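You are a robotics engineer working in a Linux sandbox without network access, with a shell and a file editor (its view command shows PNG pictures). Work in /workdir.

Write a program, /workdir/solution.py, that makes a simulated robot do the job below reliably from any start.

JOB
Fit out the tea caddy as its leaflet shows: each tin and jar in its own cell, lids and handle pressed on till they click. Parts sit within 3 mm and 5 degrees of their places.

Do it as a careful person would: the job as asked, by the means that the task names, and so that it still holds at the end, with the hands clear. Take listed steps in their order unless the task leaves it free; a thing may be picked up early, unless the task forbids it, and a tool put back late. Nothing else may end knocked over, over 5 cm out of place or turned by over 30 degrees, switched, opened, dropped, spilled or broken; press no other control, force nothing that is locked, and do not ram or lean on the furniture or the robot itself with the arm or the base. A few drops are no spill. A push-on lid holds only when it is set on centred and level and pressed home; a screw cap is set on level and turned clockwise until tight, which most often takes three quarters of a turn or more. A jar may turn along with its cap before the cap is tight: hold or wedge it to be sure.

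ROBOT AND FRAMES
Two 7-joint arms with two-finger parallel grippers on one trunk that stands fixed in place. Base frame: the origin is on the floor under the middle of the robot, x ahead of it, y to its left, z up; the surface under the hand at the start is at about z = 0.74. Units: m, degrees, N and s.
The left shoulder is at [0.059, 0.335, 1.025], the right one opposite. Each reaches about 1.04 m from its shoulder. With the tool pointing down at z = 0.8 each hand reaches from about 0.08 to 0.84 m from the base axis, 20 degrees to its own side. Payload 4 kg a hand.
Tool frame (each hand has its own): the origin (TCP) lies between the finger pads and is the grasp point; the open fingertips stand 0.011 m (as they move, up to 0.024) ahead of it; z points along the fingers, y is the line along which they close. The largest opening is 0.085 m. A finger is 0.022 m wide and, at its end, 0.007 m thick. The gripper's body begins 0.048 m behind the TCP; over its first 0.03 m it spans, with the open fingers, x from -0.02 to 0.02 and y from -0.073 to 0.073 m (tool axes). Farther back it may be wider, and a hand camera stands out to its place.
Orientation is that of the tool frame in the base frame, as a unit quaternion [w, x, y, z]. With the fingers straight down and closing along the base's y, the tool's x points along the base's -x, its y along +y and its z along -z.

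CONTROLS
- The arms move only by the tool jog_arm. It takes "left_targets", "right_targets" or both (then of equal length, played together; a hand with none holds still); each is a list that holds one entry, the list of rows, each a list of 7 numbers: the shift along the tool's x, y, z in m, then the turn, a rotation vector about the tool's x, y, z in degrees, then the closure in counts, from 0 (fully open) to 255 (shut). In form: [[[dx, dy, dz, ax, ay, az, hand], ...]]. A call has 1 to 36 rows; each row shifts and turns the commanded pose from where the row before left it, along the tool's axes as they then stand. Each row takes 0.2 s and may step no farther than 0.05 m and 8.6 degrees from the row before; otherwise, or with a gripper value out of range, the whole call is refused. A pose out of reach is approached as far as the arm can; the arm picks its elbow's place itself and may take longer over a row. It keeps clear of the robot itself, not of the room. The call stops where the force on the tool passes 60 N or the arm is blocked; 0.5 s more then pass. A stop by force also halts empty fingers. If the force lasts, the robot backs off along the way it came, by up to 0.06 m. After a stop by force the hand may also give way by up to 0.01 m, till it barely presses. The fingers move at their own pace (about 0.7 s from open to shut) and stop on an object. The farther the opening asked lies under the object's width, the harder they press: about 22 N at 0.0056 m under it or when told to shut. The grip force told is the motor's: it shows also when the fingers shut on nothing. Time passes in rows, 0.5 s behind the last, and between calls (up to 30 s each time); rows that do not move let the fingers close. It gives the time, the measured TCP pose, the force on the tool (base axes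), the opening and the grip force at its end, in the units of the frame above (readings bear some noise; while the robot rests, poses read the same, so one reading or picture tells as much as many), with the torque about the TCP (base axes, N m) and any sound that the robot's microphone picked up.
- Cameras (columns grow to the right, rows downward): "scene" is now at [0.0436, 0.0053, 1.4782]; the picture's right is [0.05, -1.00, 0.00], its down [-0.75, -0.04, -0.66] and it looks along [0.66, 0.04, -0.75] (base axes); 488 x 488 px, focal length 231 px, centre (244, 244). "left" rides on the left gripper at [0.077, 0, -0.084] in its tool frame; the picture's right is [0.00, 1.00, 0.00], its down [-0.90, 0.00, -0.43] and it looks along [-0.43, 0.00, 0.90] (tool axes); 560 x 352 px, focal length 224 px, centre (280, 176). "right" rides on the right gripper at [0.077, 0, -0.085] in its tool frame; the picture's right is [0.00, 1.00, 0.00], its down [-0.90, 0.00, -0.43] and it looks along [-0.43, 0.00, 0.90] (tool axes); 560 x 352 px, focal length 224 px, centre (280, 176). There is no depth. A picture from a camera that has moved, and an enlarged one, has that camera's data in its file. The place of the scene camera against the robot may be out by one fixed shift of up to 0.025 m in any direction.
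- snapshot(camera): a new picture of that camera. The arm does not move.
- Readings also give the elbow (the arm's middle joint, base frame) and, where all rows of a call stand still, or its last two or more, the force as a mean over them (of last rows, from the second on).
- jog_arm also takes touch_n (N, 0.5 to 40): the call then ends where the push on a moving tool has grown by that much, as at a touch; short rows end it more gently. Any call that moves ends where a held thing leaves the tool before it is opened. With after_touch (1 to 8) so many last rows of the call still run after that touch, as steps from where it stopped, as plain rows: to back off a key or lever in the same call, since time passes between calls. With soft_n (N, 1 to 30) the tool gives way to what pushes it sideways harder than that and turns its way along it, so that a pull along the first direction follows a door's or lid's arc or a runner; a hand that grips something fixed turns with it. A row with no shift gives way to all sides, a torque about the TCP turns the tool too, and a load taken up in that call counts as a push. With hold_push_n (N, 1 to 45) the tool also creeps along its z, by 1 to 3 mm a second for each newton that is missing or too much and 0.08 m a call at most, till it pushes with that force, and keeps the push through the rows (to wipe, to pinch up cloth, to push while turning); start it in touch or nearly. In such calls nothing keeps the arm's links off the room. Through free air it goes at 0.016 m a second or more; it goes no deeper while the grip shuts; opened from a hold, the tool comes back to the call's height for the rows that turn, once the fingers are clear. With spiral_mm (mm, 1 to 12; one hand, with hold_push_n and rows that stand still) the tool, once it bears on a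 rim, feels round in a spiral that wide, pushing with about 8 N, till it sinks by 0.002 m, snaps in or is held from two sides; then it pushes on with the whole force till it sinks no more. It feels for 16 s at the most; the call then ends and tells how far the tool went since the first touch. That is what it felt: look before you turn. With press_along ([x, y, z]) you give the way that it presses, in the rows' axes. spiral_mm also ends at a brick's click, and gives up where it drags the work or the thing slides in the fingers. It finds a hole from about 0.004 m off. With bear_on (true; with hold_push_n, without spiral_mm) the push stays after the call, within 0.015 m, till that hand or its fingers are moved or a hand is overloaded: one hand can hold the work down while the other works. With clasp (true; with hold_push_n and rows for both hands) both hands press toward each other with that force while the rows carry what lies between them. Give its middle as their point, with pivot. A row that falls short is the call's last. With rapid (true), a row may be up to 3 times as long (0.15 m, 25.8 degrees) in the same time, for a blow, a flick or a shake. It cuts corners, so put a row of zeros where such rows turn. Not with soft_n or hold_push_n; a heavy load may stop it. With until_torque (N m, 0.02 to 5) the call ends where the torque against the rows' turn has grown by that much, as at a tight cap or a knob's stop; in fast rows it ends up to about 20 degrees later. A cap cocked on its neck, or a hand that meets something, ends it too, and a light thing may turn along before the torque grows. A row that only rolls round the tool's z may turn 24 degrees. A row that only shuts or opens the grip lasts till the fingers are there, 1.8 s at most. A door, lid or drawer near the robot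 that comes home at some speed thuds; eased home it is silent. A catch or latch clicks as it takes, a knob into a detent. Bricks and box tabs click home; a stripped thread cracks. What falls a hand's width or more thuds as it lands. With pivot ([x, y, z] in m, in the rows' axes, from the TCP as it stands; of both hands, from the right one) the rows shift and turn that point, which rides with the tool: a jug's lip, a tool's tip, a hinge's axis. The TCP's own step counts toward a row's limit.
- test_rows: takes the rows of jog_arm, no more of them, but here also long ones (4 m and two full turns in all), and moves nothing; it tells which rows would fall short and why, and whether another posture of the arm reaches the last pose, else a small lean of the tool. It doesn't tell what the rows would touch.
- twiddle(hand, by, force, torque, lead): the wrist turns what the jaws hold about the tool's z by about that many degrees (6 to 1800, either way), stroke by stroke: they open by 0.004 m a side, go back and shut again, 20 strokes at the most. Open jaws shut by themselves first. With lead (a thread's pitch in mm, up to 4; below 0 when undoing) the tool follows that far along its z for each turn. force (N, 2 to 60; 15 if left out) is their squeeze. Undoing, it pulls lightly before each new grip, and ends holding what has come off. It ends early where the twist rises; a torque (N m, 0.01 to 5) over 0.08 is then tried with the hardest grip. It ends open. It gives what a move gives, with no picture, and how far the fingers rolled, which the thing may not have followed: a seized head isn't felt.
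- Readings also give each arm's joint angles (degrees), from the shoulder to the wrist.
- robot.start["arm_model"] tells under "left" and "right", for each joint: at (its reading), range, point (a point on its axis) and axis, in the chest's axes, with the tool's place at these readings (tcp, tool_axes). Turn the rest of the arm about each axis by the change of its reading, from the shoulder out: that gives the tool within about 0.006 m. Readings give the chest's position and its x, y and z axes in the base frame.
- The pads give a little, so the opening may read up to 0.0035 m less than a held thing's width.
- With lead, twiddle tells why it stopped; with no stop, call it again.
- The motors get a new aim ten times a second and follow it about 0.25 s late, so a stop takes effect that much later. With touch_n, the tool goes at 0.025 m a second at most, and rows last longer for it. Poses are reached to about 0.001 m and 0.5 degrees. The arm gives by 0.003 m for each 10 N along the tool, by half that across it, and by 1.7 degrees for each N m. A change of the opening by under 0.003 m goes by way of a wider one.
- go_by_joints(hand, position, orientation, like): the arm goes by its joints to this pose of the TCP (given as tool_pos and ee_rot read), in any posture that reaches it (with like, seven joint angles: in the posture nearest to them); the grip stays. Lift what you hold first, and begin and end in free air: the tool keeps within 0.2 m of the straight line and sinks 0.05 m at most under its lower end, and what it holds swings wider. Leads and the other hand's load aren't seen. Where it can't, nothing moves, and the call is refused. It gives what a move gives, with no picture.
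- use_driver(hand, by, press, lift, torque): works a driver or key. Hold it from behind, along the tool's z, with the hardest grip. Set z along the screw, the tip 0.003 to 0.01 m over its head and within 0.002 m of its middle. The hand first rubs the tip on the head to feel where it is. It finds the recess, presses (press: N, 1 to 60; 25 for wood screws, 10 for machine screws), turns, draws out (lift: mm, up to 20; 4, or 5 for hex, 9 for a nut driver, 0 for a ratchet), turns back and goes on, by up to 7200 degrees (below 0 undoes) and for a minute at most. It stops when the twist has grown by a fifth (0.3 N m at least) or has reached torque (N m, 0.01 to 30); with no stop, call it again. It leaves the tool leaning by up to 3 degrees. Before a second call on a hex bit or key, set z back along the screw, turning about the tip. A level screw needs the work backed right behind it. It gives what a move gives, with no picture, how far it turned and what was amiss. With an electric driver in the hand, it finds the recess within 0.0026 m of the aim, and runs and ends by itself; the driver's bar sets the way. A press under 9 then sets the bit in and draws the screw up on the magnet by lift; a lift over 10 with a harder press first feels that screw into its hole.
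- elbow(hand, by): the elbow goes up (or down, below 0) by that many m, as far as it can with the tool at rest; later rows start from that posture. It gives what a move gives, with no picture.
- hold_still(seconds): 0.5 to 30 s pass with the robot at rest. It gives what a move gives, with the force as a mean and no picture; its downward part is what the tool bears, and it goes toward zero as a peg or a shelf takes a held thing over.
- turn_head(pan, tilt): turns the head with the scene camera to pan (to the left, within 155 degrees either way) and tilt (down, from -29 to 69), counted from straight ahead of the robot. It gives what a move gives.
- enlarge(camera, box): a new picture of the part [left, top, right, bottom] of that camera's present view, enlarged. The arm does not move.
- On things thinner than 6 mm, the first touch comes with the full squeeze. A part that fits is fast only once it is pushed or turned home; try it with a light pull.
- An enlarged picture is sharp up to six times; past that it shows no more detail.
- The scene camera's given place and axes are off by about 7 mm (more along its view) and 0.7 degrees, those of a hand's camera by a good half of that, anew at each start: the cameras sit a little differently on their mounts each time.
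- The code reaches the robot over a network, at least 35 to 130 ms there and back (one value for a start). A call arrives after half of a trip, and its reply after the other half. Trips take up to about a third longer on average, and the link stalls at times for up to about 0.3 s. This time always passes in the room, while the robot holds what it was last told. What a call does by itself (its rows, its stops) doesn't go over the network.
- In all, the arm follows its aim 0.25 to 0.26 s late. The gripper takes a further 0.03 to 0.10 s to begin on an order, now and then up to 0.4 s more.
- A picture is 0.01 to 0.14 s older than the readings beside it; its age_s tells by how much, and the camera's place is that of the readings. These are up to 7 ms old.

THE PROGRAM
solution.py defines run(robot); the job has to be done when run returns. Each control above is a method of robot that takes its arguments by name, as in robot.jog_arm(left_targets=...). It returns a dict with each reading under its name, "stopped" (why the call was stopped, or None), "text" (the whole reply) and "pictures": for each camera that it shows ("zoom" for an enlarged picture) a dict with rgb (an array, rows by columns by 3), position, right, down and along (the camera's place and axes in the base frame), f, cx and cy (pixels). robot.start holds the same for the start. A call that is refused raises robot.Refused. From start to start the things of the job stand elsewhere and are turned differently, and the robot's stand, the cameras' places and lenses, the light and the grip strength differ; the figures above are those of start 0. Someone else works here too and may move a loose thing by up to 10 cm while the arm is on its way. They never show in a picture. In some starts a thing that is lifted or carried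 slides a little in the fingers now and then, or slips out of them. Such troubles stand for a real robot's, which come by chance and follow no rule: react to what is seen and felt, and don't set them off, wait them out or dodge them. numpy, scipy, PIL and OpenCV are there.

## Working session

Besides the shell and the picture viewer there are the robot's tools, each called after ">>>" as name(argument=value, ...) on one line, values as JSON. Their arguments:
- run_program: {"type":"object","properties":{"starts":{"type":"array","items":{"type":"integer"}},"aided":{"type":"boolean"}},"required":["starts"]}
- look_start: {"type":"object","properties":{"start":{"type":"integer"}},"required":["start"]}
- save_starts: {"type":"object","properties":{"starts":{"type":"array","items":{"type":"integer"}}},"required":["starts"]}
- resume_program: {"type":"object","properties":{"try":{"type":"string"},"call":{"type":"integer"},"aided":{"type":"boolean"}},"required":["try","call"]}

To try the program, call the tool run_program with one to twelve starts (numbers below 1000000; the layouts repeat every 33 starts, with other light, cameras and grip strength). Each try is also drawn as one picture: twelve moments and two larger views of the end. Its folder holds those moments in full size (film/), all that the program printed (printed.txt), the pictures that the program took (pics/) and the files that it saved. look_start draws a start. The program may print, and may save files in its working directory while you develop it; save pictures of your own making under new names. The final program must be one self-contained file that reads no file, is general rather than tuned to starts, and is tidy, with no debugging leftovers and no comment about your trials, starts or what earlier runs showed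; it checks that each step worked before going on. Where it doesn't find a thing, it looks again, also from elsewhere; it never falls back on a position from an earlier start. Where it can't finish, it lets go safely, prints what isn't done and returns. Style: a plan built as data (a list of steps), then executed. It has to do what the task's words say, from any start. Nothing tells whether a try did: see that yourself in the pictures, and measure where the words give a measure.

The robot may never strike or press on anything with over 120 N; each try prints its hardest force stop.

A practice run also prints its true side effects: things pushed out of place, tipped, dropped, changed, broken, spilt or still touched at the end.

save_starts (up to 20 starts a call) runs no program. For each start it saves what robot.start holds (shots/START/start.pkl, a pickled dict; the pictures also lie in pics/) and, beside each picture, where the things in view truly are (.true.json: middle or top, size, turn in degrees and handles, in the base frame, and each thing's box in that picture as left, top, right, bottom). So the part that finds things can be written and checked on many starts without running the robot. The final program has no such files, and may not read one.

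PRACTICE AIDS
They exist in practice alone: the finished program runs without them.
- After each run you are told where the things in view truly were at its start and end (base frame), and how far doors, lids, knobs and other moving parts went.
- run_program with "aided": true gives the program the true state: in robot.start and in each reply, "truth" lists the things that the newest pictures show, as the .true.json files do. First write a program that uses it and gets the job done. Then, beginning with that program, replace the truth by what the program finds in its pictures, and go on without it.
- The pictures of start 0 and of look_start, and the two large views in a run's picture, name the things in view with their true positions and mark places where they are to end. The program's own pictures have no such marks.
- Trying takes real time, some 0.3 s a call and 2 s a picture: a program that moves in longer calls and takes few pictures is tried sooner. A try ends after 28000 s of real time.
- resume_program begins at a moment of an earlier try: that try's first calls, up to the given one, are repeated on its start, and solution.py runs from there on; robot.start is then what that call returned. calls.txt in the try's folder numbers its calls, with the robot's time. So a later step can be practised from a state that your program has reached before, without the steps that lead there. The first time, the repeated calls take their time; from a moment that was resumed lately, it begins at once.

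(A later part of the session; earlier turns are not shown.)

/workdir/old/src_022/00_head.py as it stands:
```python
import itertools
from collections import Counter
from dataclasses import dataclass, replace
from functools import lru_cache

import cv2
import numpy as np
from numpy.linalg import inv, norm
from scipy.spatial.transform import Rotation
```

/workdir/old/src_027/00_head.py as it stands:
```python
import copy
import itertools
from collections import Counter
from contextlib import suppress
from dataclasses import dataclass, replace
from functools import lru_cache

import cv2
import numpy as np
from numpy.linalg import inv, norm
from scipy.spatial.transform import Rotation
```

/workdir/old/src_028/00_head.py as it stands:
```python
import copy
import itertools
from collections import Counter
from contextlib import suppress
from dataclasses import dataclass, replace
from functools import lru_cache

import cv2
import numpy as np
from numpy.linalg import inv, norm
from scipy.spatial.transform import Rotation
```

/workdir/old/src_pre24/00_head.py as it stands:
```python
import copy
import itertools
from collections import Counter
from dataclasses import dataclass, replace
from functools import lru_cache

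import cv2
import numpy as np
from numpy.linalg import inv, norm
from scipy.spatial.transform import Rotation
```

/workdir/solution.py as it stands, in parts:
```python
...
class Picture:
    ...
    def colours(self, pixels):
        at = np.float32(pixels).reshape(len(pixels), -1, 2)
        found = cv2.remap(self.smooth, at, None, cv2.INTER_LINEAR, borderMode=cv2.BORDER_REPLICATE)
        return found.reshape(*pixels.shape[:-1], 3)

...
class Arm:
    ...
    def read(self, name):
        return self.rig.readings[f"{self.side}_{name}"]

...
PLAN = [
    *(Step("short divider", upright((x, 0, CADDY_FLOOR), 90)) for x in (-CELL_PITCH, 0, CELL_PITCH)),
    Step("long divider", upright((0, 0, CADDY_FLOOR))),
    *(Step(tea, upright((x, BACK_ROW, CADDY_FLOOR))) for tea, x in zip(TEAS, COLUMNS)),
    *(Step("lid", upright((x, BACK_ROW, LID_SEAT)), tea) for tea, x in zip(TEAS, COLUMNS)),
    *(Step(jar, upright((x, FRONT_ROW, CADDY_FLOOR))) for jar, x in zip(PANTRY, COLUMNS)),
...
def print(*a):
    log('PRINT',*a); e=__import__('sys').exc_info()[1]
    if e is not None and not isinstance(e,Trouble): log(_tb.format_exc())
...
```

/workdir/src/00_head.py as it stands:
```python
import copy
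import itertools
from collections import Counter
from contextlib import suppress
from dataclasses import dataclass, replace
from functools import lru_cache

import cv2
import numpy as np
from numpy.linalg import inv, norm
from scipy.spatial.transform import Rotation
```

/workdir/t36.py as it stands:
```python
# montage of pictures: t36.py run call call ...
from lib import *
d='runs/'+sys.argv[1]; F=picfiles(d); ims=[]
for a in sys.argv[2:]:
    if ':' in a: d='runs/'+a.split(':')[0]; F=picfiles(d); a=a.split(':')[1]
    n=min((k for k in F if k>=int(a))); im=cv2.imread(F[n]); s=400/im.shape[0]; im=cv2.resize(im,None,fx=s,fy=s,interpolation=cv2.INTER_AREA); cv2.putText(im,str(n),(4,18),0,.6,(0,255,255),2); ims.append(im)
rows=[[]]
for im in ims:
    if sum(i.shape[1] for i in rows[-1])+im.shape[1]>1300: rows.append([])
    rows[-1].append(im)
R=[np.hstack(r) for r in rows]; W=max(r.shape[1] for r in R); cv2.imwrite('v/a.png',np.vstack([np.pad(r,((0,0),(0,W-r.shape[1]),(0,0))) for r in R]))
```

View /workdir/runs/030_start129/film.png

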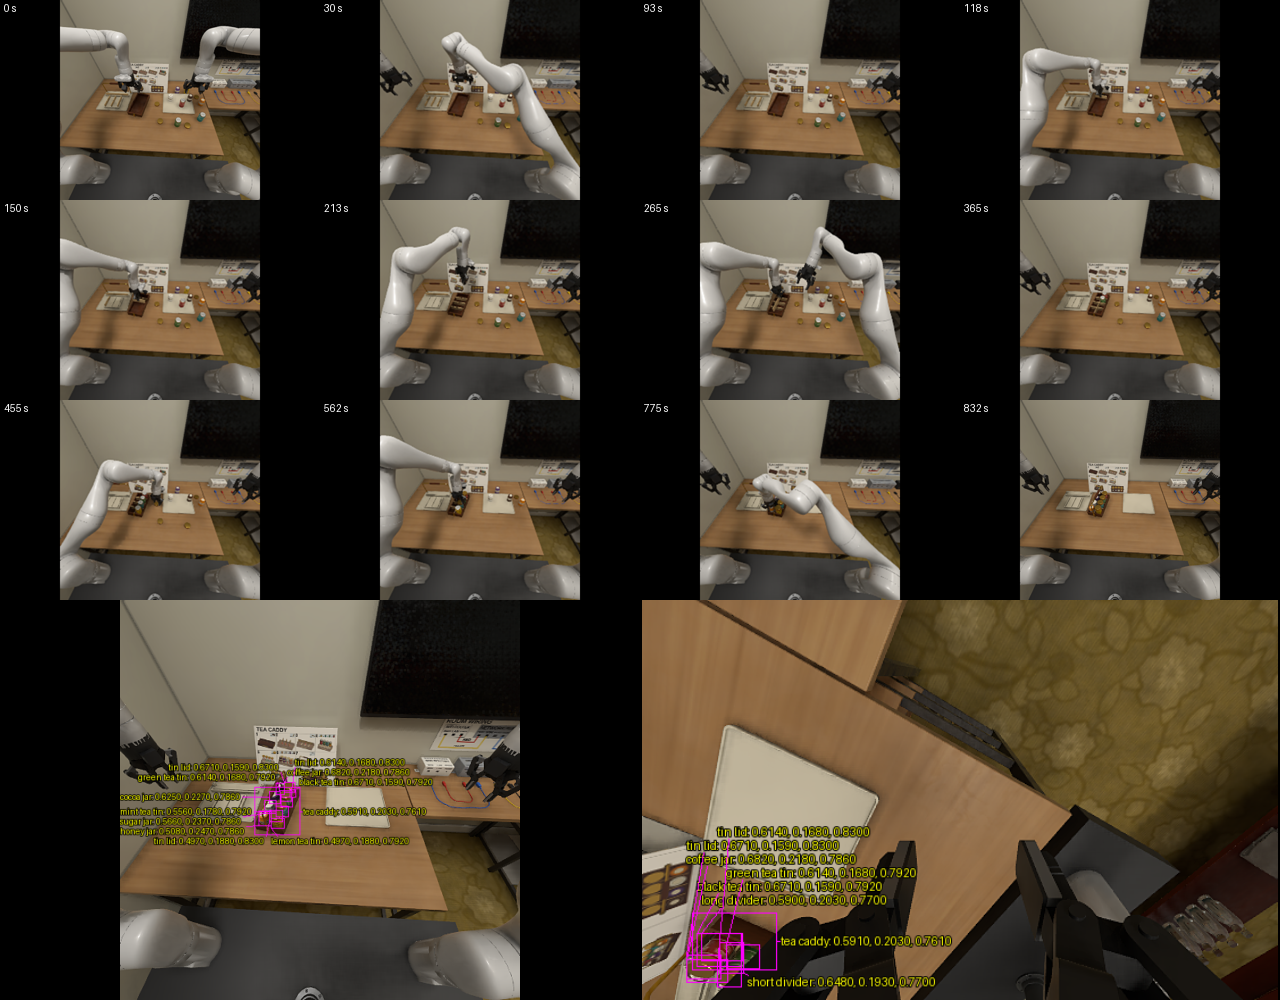

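```bash
cd /workdir; grep -B22 -A8 "TROUBLE the fingers did not close" runs/030_start127/log.txt | grep -v enlarge | cut -c1-170; echo; awk '/== STEP 13/{p=1} /== STEP 14/{exit} p' runs/030_start130/log.txt | grep -v "enlarge\|snapshot" | grep -v "M  \(.* tea\|sug\|hon\|lid\|cof\|hand\)"| cut -c1-170 | head -90
```

```text
179 249.5 jog l 4  [0.6282, 0.3936, 0.831] F [0.3, 0.1, -0.6] w 0.005  
   M held long divider True [1.0, 0.94] d [-0.4 -0.3 -0.3] [-0.5  0.   0. ] 
181 250.5 jog l 1  [0.6275, 0.3937, 0.813] F [0.5, -0.4, -0.1] w 0.005  
182 251.3 jog l 1  [0.6274, 0.3937, 0.8127] F [-0.1, 0.2, 0.6] w 0.005  
183 253.0 jog l 10 {'touch_n': 2} [0.6269, 0.393, 0.8052] F [-0.3, -0.1, 0.2] w 0.005 : the force on the tool changed by as much 
184 253.9 jog l 1  [0.6274, 0.3932, 0.805] F [-0.2, 0.6, 0.3] w 0.0121  
185 255.7 jog l 6  [0.6272, 0.3958, 0.8474] F [0.7, 0.8, -0.2] w 0.0121  
   >> pick left cost 1.8 pinch [29.5  0.  27. ] tool z in part [0.0, -0.0, -1.0] at [628.7 379.8 806.5] cpu 53
186 256.7 jog l 1  [0.6272, 0.3959, 0.8473] F [0.0, -0.4, 0.5] w 0.0179  
188 263.3 jog l 30  [0.6286, 0.3793, 0.9159] F [-0.2, 0.0, 0.3] w 0.0179  
189 snapshot {'camera': 'left'} 
   M  long divider True [0.4, 0.56] d [ 3.3 15.  -0. ] [ 0.  -0.  -0.3] 
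191 268.9 jog l 23  [0.6226, 0.4516, 0.8693] F [-0.2, -0.3, -0.4] w 0.0179  
192 269.6 jog l 1  [0.6231, 0.4549, 0.8466] F [-0.7, -0.4, -0.3] w 0.0179  
193 snapshot {'camera': 'left'} 
   M  long divider True [0.68, 0.69] d [0.  1.3 0. ] [-0.   0.   0.1] 
194 270.5 jog l 1  [0.6221, 0.4541, 0.8366] F [0.3, 0.0, 0.1] w 0.0179  
195 272.7 jog l 8 {'touch_n': 4} [0.6224, 0.4549, 0.8053] F [-0.6, 0.7, 0.0] w 0.0179  
196 273.4 jog l 1  [0.6225, 0.4549, 0.8055] F [0.1, -0.1, 1.0] w 0.0179  
197 274.4 jog l 1  [0.6225, 0.4549, 0.8055] F [0.4, 0.7, 0.0] w 0.0  
198 275.3 jog l 1  [0.6225, 0.4549, 0.8055] F [0.0, -0.2, 0.9] w 0.0181  
!! TROUBLE the fingers did not close on the long divider
PRINT long divider: the fingers did not close on the long divider
== RECOVER call 198
199 277.1 jog l 6  [0.6241, 0.4527, 0.847] F [0.1, -0.6, 0.1] w 0.0181  
200 278.0 jog l 2  [0.6215, 0.452, 0.9211] F [-1.1, -0.3, -0.6] w 0.0181  
202 279.8 jog l 6  [0.453, 0.4785, 1.07] F [0.7, -0.2, 0.1] w 0.0181  

== STEP 13 cocoa call 569 t 755.6 cpu 94
   >> pick right cost 4.4 pinch [ 0.   0.  67.5] tool z in part [0.41, -0.0, -0.91] at [ 824.9 -165.   822.4] cpu 95
571 760.8 jog l 15  [0.4491, 0.4809, 1.0707] F [0.0, -0.6, 0.4] w 0.0487  
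572 761.7 jog l 1  [0.4492, 0.4804, 1.0704] F [-0.6, -0.2, -0.3] w 0.0487  
573 763.3 jog r 1  [0.4504, -0.4815, 1.0718] F [0.1, -0.4, 0.6] w 0.0572  
575 767.4 jog r 17  [0.7934, -0.1973, 0.9248] F [0.0, -0.2, 0.1] w 0.0572  
576 768.3 jog r 1  [0.7935, -0.1985, 0.9244] F [0.3, 0.0, -0.9] w 0.0572  
   M  cocoa True [0.98, 0.97] d [-0.1 -0.1 -0. ] [-0. -0. -0.] 
578 769.6 jog r 2  [0.814, -0.1768, 0.8589] F [0.3, -1.0, 0.2] w 0.0572  
   M  cocoa None [] d [0. 0. 0.] [ 0.  0. -0.] 
580 770.6 jog r 1  [0.8164, -0.1737, 0.8503] F [-0.2, 0.6, -0.1] w 0.0572  
581 772.8 jog r 8 {'touch_n': 4} [0.8247, -0.1654, 0.8215] F [-0.6, -0.4, 0.3] w 0.0572  
582 773.6 jog r 1  [0.8249, -0.1655, 0.8218] F [0.5, 0.0, 0.5] w 0.0572  
583 774.9 jog r 1  [0.8248, -0.1652, 0.8222] F [0.2, -0.7, -0.2] w 0.0416  
584 776.3 jog r 4  [0.8245, -0.1661, 0.8528] F [0.0, 0.4, -1.0] w 0.0416  
585 777.8 jog r 4  [0.8249, -0.1661, 0.8831] F [0.1, -0.6, -1.0] w 0.0416  
586 779.2 jog r 3  [0.7466, -0.1829, 0.925] F [-0.1, -0.8, -1.1] w 0.0416  
588 782.5 jog r 9  [0.4988, 0.1001, 0.9399] F [0.7, -0.1, -1.9] w 0.0416  
589 784.3 jog r 2  [0.5536, 0.1573, 0.9422] F [0.4, 0.4, -1.9] w 0.0416  
   M  caddy True [0.9, 0.89] d [ 1.9 -0.   0. ] [-0.   0.  -0.2] 
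   M held cocoa True [0.97, 1.0] d [ 1.  -0.8  0.5] [0.2 0.1 0. ] 
!! TROUBLE the cocoa can't be set down in this hold
PRINT cocoa: the cocoa can't be set down in this hold
== RECOVER call 591
593 790.0 jog r 18  [0.4539, -0.4798, 1.0708] F [0.4, -0.8, -0.3] w 0.0409  
594 790.8 jog r 1  [0.4521, -0.4797, 1.0702] F [0.5, -0.2, -1.0] w 0.0409  
   M  caddy True [0.97, 0.97] d [-1.8  0.  -0. ] [-0.  -0.   0.3] 
== STEP 13 cocoa call 600 t 790.8 cpu 98
602 797.8 jog r 15  [0.547, 0.1587, 0.9416] F [-0.2, -0.2, -1.9] w 0.0409  
603 798.6 jog r 1  [0.5473, 0.1585, 0.9419] F [-0.2, -0.7, -1.4] w 0.0409  
   M  caddy True [0.97, 0.97] d [ 1.5 -0.1  0. ] [ 0.   0.  -0.2] 
   M held cocoa True [0.56, 0.97] d [ 1.4  0.6 -7. ] [-0.4 -0.3 -0. ] 
!! TROUBLE no free way for the left hand
608 801.7 jog l 6  [0.6091, 0.3046, 1.0381] F [0.3, 0.3, 1.0] w 0.0487  
   M  caddy True [0.96, 0.96] d [-1.6 -0.1  0. ] [-0.   0.   0.1] 
   M held cocoa True [0.92, 0.92] d [-0.1 -0.   0.1] [ 0.1 -0.   0. ] 
!! TROUBLE the cocoa can't be set down in this hold
PRINT cocoa: the cocoa can't be set down in this hold
== RECOVER call 609
611 807.4 jog r 21  [0.3671, 0.3045, 0.9327] F [-0.6, -0.1, -1.4] w 0.0409  
612 808.4 jog r 2  [0.3679, 0.3041, 0.8693] F [-0.1, -0.5, -1.4] w 0.0409  
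613 813.6 jog r 36 {'touch_n': 3} [0.3674, 0.3037, 0.8287] F [-0.3, 0.2, -0.5] w 0.0409 d): the force on the tool changed by as mu 
614 814.7 jog r 1  [0.3674, 0.3037, 0.8288] F [-0.4, -0.4, 0.1] w 0.0493  
615 816.5 jog r 6  [0.3677, 0.3038, 0.8693] F [0.6, -0.2, 0.7] w 0.0493  
617 819.2 jog l 6  [0.45, 0.4819, 1.0702] F [0.6, 0.3, -0.4] w 0.0487  
618 820.3 jog r 2  [0.3678, 0.3017, 0.9202] F [-1.5, -0.2, -0.7] w 0.0493  
620 825.5 jog r 22  [0.4509, -0.4792, 1.0699] F [1.1, -0.1, 0.4] w 0.0493  
   M  caddy True [0.97, 0.97] d [-1.5  0.1 -0. ] [-0.  -0.   0.2] 
   D detect [('cocoa', [368.0, 309.0, 776.0], 0, '')] lost [] cpu 3
== STEP 13 cocoa call 626 t 825.5 cpu 104
   >> pick left cost 3.1 pinch [ 0.   0.  65.7] tool z in part [-0.21, -0.0, -0.98] at [371.  308.9 821.7] cpu 105
627 833.3 jog l 1  [0.4492, 0.4829, 1.0698] F [0.3, -0.6, -0.6] w 0.0566  
629 835.9 jog l 9  [0.3922, 0.3085, 0.9275] F [-1.0, -1.2, -0.2] w 0.0566  
630 836.7 jog l 1  [0.3934, 0.309, 0.9287] F [0.6, 1.6, 1.1] w 0.0566  
   M  cocoa True [0.88, 0.87] d [-0.9  0.6  0. ] [-0. -0. -0.] 
632 838.0 jog l 2  [0.3807, 0.31, 0.8605] F [0.1, -0.3, -0.8] w 0.0566  
633 838.9 jog l 1  [0.3791, 0.3098, 0.8608] F [-0.5, 0.9, 0.4] w 0.0566  
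   M  cocoa True [0.92, 0.91] d [ 0.1 -0.   0. ] [-0. -0. -0.] 
635 840.0 jog l 1  [0.3766, 0.3084, 0.8513] F [-0.9, -0.3, 0.4] w 0.0566  
636 842.2 jog l 8 {'touch_n': 4} [0.3692, 0.3091, 0.8225] F [0.1, -0.3, -0.6] w 0.0566  
637 843.0 jog l 1  [0.3691, 0.3091, 0.8226] F [0.1, -0.1, 0.5] w 0.0566  
638 844.8 jog l 1  [0.3691, 0.3092, 0.8227] F [0.2, 0.6, -0.6] w 0.0414  
639 846.2 jog l 4  [0.3682, 0.3091, 0.8526] F [0.1, 0.7, -0.7] w 0.0414  
640 847.7 jog l 4  [0.3687, 0.3101, 0.8821] F [1.1, 0.8, -0.7] w 0.0414  
641 848.5 jog l 1  [0.37, 0.3103, 0.9234] F [-0.3, 0.4, -2.0] w 0.0414  
643 850.5 jog l 6  [0.5614, 0.1629, 0.9423] F [-1.1, -0.5, -2.8] w 0.0414  
   M  caddy True [0.86, 0.87] d [-0.1 -0.1  0. ] [ 0.   0.  -0.1] 
   M held cocoa True [0.92, 0.95] d [-0.5  0.5  0.6] [ 0.2 -0.5 -0. ] 
646 852.1 jog l 2  [0.5604, 0.1621, 0.8853] F [0.7, -0.3, -0.8] w 0.0414  
   M  caddy True [0.86, 0.87] d [-0.2  0.5  0. ] [-0.  -0.   0.1] 
   M held cocoa True [0.93, 0.89] d [ 0.2 -0.1 -0.4] [-0.   0.1 -0. ] 
649 853.6 jog l 1  [0.5597, 0.163, 0.8762] F [-0.6, -1.3, -0.6] w 0.0414  
650 854.4 jog l 1  [0.5598, 0.1625, 0.8767] F [0.3, 0.0, -1.4] w 0.0414  
651 857.1 jog l 10 {'touch_n': 2} [0.5587, 0.1624, 0.8571] F [0.5, 0.6, -1.5] w 0.0414  
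652 860.9 jog l 20 {'touch_n': 5} [0.5585, 0.1628, 0.8328] F [-0.8, 0.4, 0.7] w 0.0414 ): the force on the tool changed by as muc 
   PRESS cocoa True [-1.4 -0.3  0.3] []
653 861.7 jog l 1  [0.5585, 0.1629, 0.8332] F [0.3, -0.1, -1.3] w 0.0414  
654 862.5 jog l 1  [0.5599, 0.1628, 0.8349] F [-0.6, -0.8, -1.1] w 0.0414  
655 863.6 jog l 1  [0.5597, 0.163, 0.8345] F [0.1, 0.4, 0.2] w 0.0496  
656 865.4 jog l 6  [0.5592, 0.1634, 0.8743] F [-0.4, 0.4, 0.0] w 0.0496  
657 866.6 jog l 3  [0.5854, 0.1855, 0.9995] F [-0.2, 0.2, -0.5] w 0.0496  
   M  caddy True [0.94, 0.94] d [-0.  -0.1  0. ] [ 0.  -0.  -0.1] 
   M  cocoa True [0.81, 0.8] d [-0.2 -0.1 -0. ] [-0. -0. -0.] 
660 870.7 jog l 13  [0.5742, 0.0738, 0.9989] F [1.0, -0.2, 1.0] w 0.0496  
   M  caddy True [0.94, 0.94] d [ 0.2 -0.1 -0. ] [-0.  -0.   0.1] 
   OFF black 0.3 green 0.9 mint  1.5 lemon 1.9 coffe 0.3 cocoa 0.3
```

```bash
cd /workdir; grep -A60 "TROUBLE the fingers did not close" runs/030_start127/log.txt | grep -v "enlarge\|jog" | cut -c1-170 | grep -v "M  \(.* tea\|sug\|hon\|lid\|co\|hand\)"; python t36.py 030_start127 177 180 189 193 203 208; for r in 022 027 030; do grep -h -A0 ">> put_down" runs/${r}_*/log.txt | cut -c1-110; done
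```

```text
!! TROUBLE the fingers did not close on the long divider
PRINT long divider: the fingers did not close on the long divider
== RECOVER call 198
   M  caddy True [0.96, 0.96] d [ 0.3  0.1 -0. ] [0. 0. 0.] 
   D detect [] lost ['long divider'] cpu 0
   D detect [] lost ['long divider'] cpu 0
   EXAMINE long divider [610.2 406.5 762.4] 90 
   EXAMINED [608.2 407.  763.1] 91  cpu 79
   D detect_fallen [('long divider', [608.0, 407.0, 763.0], 91, '')] lost [] cpu 21
== STEP 3 long divider call 221 t 308.6 cpu 79
   >> pick left cost 15.2 pinch [80.  0. 20.] tool z in part [-0.26, -0.97, -0.0] at [620.9 321.6 786.3] cpu 87
   M  long divider True [0.97, 0.96] d [ 0.1 -0.2 -0. ] [-0.  0. -0.] 
   M  long divider True [0.95, 0.95] d [-0.2  0.1 -0. ] [-0.  0.  0.] 
   >> hand_over left cost 0.8 pinch [80.  0. 20.] tool z in part [-0.26, -0.97, 0.0] at [ 600.    0. 1000.] cpu 87
   >> put_down left cost 3.3 pinch [ 0.   0.  33.5] tool z in part [0.83, 0.0, -0.56] at [626.9 395.2 805.2] c
--
   >> put_down right cost 3.5 pinch [ 0.   0.  68.8] tool z in part [0.59, 0.0, -0.81] at [610.  -29.2 821.4] 
--
   >> put_down left cost 3.2 pinch [ 0.   0.  33.5] tool z in part [0.83, 0.0, -0.56] at [626.4 395.5 805.8] c
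--
   >> put_down right cost 3.1 pinch [ 0.   0.  68.8] tool z in part [0.59, -0.0, -0.81] at [642.3 -15.5 823.3]
--
   >> put_down left cost 3.3 pinch [ 0.   0.  33.5] tool z in part [0.83, -0.0, -0.56] at [627.8 394.7 806.3] 
--
   >> put_down left cost 3.4 pinch [ 0.   0.  33.5] tool z in part [0.83, 0.0, -0.56] at [627.6 392.7 807. ] c
--
   >> put_down left cost 3.4 pinch [ 0.   0.  33.5] tool z in part [0.83, 0.0, -0.56] at [628.3 394.4 806.3] c
--
   >> put_down left cost 3.4 pinch [ 0.   0.  33.5] tool z in part [0.83, 0.0, -0.56] at [627.9 395.1 805.7] c
--
   >> put_down left cost 3.4 pinch [ 0.   0.  33.5] tool z in part [0.83, -0.0, -0.56] at [634.3 447.1 805.5] 
--
   >> put_down left cost 3.1 pinch [ 0.   0.  33.5] tool z in part [0.83, -0.0, -0.56] at [674.3 394.2 806.3] 
--
   >> put_down left cost 3.4 pinch [ 0.   0.  33.5] tool z in part [0.83, 0.0, -0.56] at [625.6 398.4 806.3] c
--
   >> put_down left cost 3.3 pinch [ 0.   0.  33.5] tool z in part [0.83, 0.0, -0.56] at [627.  345.1 807.4] c
   >> put_down left cost 3.3 pinch [ 0.   0.  33.5] tool z in part [0.83, -0.0, -0.56] at [627.4 394.8 806.2] 
--
   >> put_down left cost 3.1 pinch [ 0.   0.  33.5] tool z in part [0.83, 0.0, -0.56] at [675.7 395.4 806. ] c
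--
   >> put_down left cost 3.4 pinch [ 0.   0.  33.5] tool z in part [0.83, 0.0, -0.56] at [627.5 395.1 804.5] c
--
   >> put_down left cost 3.3 pinch [ 0.   0.  33.5] tool z in part [0.83, -0.0, -0.55] at [627.6 345.  807.5] 
--
   >> put_down left cost 3.3 pinch [ 0.   0.  33.5] tool z in part [0.83, 0.0, -0.56] at [627.2 395.1 805.6] c
--
   >> put_down left cost 3.4 pinch [ 0.   0.  33.5] tool z in part [0.83, 0.0, -0.56] at [627.3 395.9 805.6] c
--
   >> put_down left cost 3.4 pinch [ 0.   0.  33.5] tool z in part [0.83, -0.0, -0.56] at [627.3 394.6 805. ] 
--
   >> put_down left cost 3.5 pinch [ 0.   0.  33.5] tool z in part [0.83, -0.0, -0.56] at [627.7 397.1 805.7] 
--
   >> put_down left cost 3.3 pinch [ 0.   0.  33.5] tool z in part [0.83, -0.0, -0.56] at [627.1 394.9 805.5] 
--
   >> put_down left cost 3.4 pinch [ 0.   0.  33.5] tool z in part [0.83, 0.0, -0.56] at [626.5 394.5 806.2] c
   >> put_down left cost 3.5 pinch [ 0.   0.  33.5] tool z in part [0.83, 0.0, -0.56] at [627.  393.3 805.4] c
--
   >> put_down left cost 3.4 pinch [ 0.   0.  33.5] tool z in part [0.83, 0.0, -0.56] at [627.1 396.3 805.3] c
--
   >> put_down left cost 3.2 pinch [ 0.   0.  33.5] tool z in part [0.83, 0.0, -0.56] at [627.3 443.  805.8] c
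--
   >> put_down left cost 3.2 pinch [ 0.   0.  33.5] tool z in part [0.83, 0.0, -0.57] at [626.9 394.8 806.6] c
--
   >> put_down left cost 3.3 pinch [ 0.   0.  33.5] tool z in part [0.83, 0.0, -0.56] at [627.4 445.2 805.5] c
--
   >> put_down left cost 3.3 pinch [ 0.   0.  33.5] tool z in part [0.83, 0.0, -0.56] at [627.7 397.6 803.6] c
--
   >> put_down left cost 3.3 pinch [ 0.   0.  33.5] tool z in part [0.83, 0.0, -0.56] at [627.6 344.5 804.8] c
--
   >> put_down left cost 3.5 pinch [ 0.   0.  33.5] tool z in part [0.83, -0.0, -0.56] at [627.5 395.3 806.4] 
--
   >> put_down left cost 3.2 pinch [ 0.   0.  33.5] tool z in part [0.83, 0.0, -0.56] at [627.3 394.4 805.7] c
--
   >> put_down left cost 3.3 pinch [ 0.   0.  33.5] tool z in part [0.83, -0.0, -0.55] at [626.3 396.3 804.1] 
```

View /workdir/v/a.png

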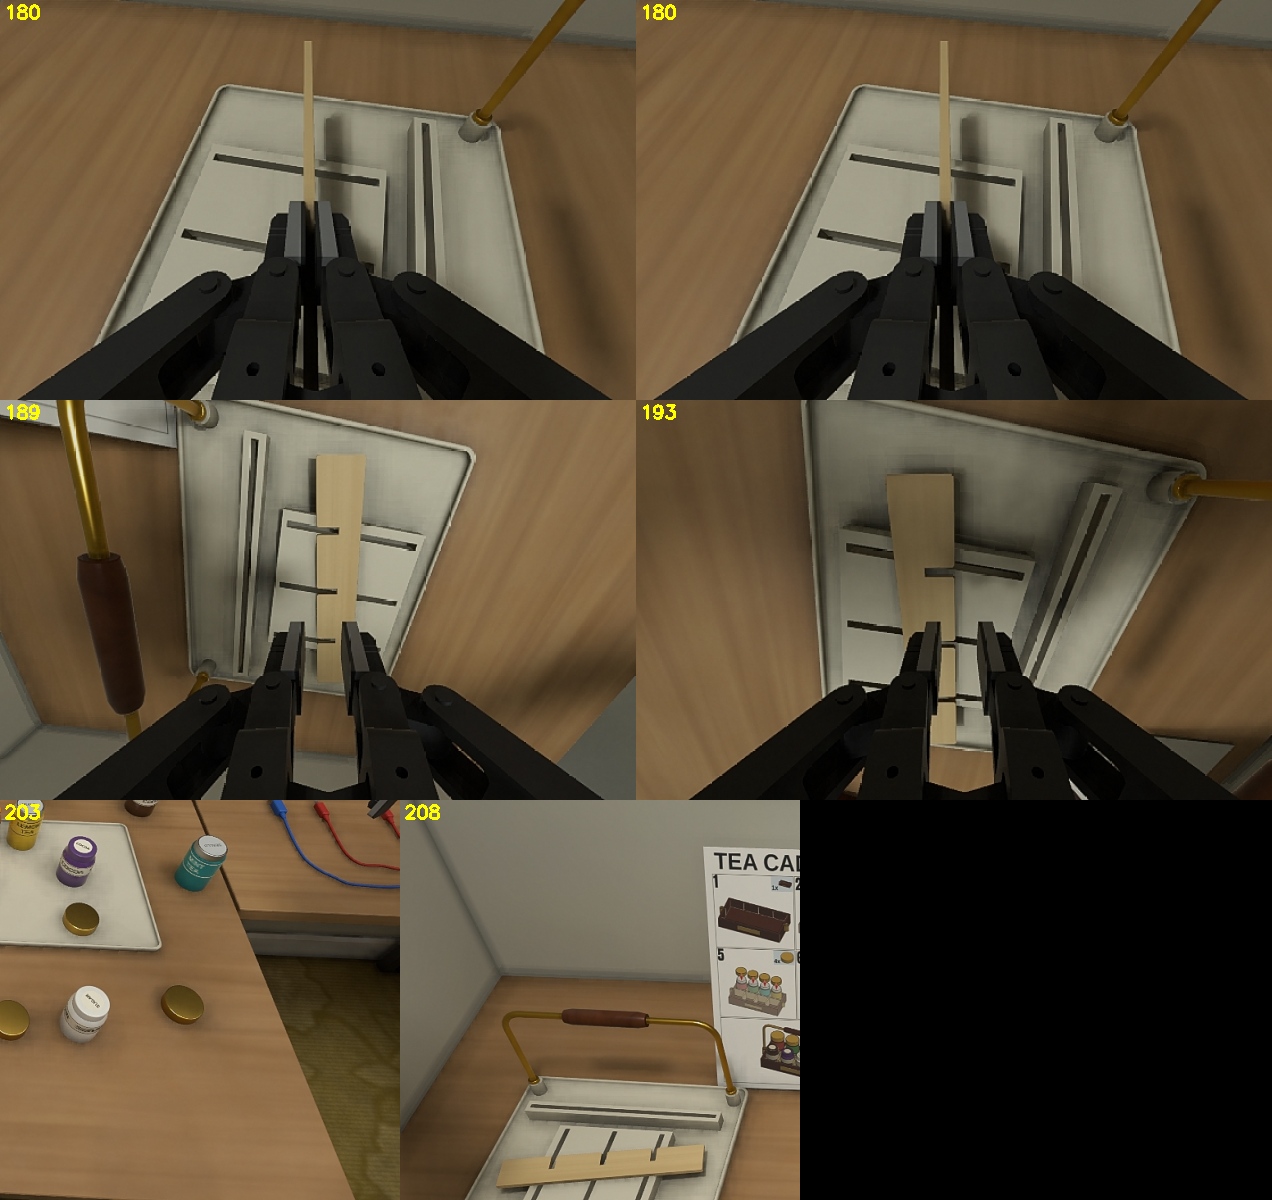

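```bash
cd /workdir; python - <<'E'
s=open('src/00_head.py').read()
if not s.startswith('"""'):
    open('src/00_head.py','w').write('''"""Fits out the tea caddy: dividers, tins, lids, jars and handle, in the order of its leaflet.

PLAN, near the end, lists the steps. The cameras are corrected on the caddy, and all things are found by their
edges and colours. For each step a grasp is chosen; the part is picked up, lined up by sight, set in by touch, and
checked by its click or depth and in a picture. After any trouble the table is searched and the step tried afresh.
"""
'''+s)
E
cat src/*.py > solution.py; rm -rf old/src_030; cp -r src old/src_030; awk 'length>120' solution.py; python -c "import solution; print(len(solution.PLAN))"; grep -n "open(\|pickle\|truth\|print(" solution.py; grep -n "#" solution.py | cut -c1-150; wc solution.py
```

```text
17
1985:                print(trouble)
2079:            print(f"the {step} does not sit well and is set in again")
2110:            print(f"{step}: {trouble}")
2113:    print("Not done: " + ", ".join(map(str, fitter.pending())) if fitter.pending() else "The caddy is fitted out.")
19:# ---------------------------------------------------------------- geometry
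20:# Poses are 4 x 4 matrices in the base frame, lengths are in m and angles in degrees.
189:# ---------------------------------------------------------------- the things
350:# The rack holds the handle and, in slots before it, the dividers. It is given in the standing handle's frame.
358:# The ways in which a thing may come to rest after a fall, other than those in which it is put out.
363:# The colours of the things, as shares of the trays' white.
370:# ---------------------------------------------------------------- seeing
371:# Things are found by sweeping their outline over a picture and measured by fitting their edges to it.
373:DIRECTIONS = 8          # edge directions told apart in a sweep
374:WEAK_EDGE = 0.035       # relative change of colour per pixel that just counts as an edge
375:FINE = (0.003, 0.002, 0.001, 0.0007)                # how far edges are looked for, round by round
377:STANDING = (0.01, 0.01, 1e-5, 1e-3, 1e-3, 3)        # doubts about a thing that stands on a known level
713:# ---------------------------------------------------------------- the robot
718:SLACK = 4               # degrees by which a planned pose may be corrected past the limits it was planned in
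961:# ---------------------------------------------------------------- the world
963:# A way across is tried at these heights over its lower end, and drawn in toward the shoulder by these lengths.
965:# A hand's view is (twist, pitch, distance); those of the caddy also tell how far to aim beside its middle.
1024:        self.finds = []     # a place where something keeps being found and lost again is trusted less each time
1075:    # ---- going about
1167:    # ---- the first survey
1276:    # ---- finding
1436:    # ---- measuring
1493:# ---------------------------------------------------------------- choosing grasps
1495:PAD_POINT = 0.006       # how far behind the fingertips a thing is meant to be pinched
1496:# The long divider stands so near the handle that the hand has to come a little askew.
1505:    frame: np.ndarray       # the part's frame in the tool frame
1506:    pinch: np.ndarray       # the point midway between the pads' contacts, in the part's frame
1507:    width: float            # the opening that the gripper reads on it
1508:    opening: float          # the opening with which the fingers come to it
1509:    depth: float            # how far the fingertips reach past the pinch
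1510:    room: float = 0.002     # the least gap between the hand and what it is not to touch
1517:    turns: range        # turns about its axis that leave it the same
1518:    entry: float        # how high over its seat it meets the opening
1519:    force: float        # the push that seats it
1528:    tool: np.ndarray        # the tool's pose
1529:    shifts: tuple = ()      # by which a picked thing is drawn out
1530:    taker: object = None    # the grasp of the hand that takes the thing over
1564:# Each kind's first holds are for a part that stands; the further ones are for one that has fallen.
1748:# ---------------------------------------------------------------- handling
1902:# ---------------------------------------------------------------- the job
1907:    place: np.ndarray   # the part's frame in the caddy's
1908:    onto: str = ""      # the tin that a lid goes on
1926:ATTEMPTS = 8            # at any one step
1927:CENTRED = 0.0008        # a round part is let go of this near to its cell's middle
1928:OFF_CENTRE = 0.0021     # and is centred again where it is seen farther off than this
1929:OFF_PLACE = 0.003       # the same, after several attempts or once the handle is in the way
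1930:RISEN = 0.005           # a flat part that is seen this far over its seat is set in again
1940:        self.done = {}      # the steps that are done, with the part that each has left in the caddy
1987:    # ---- setting in
2062:    # ---- checking
2109:        except Exception as trouble:    # whatever went wrong, the next attempt begins with a fresh look
  2113  12834 109000 solution.py
```

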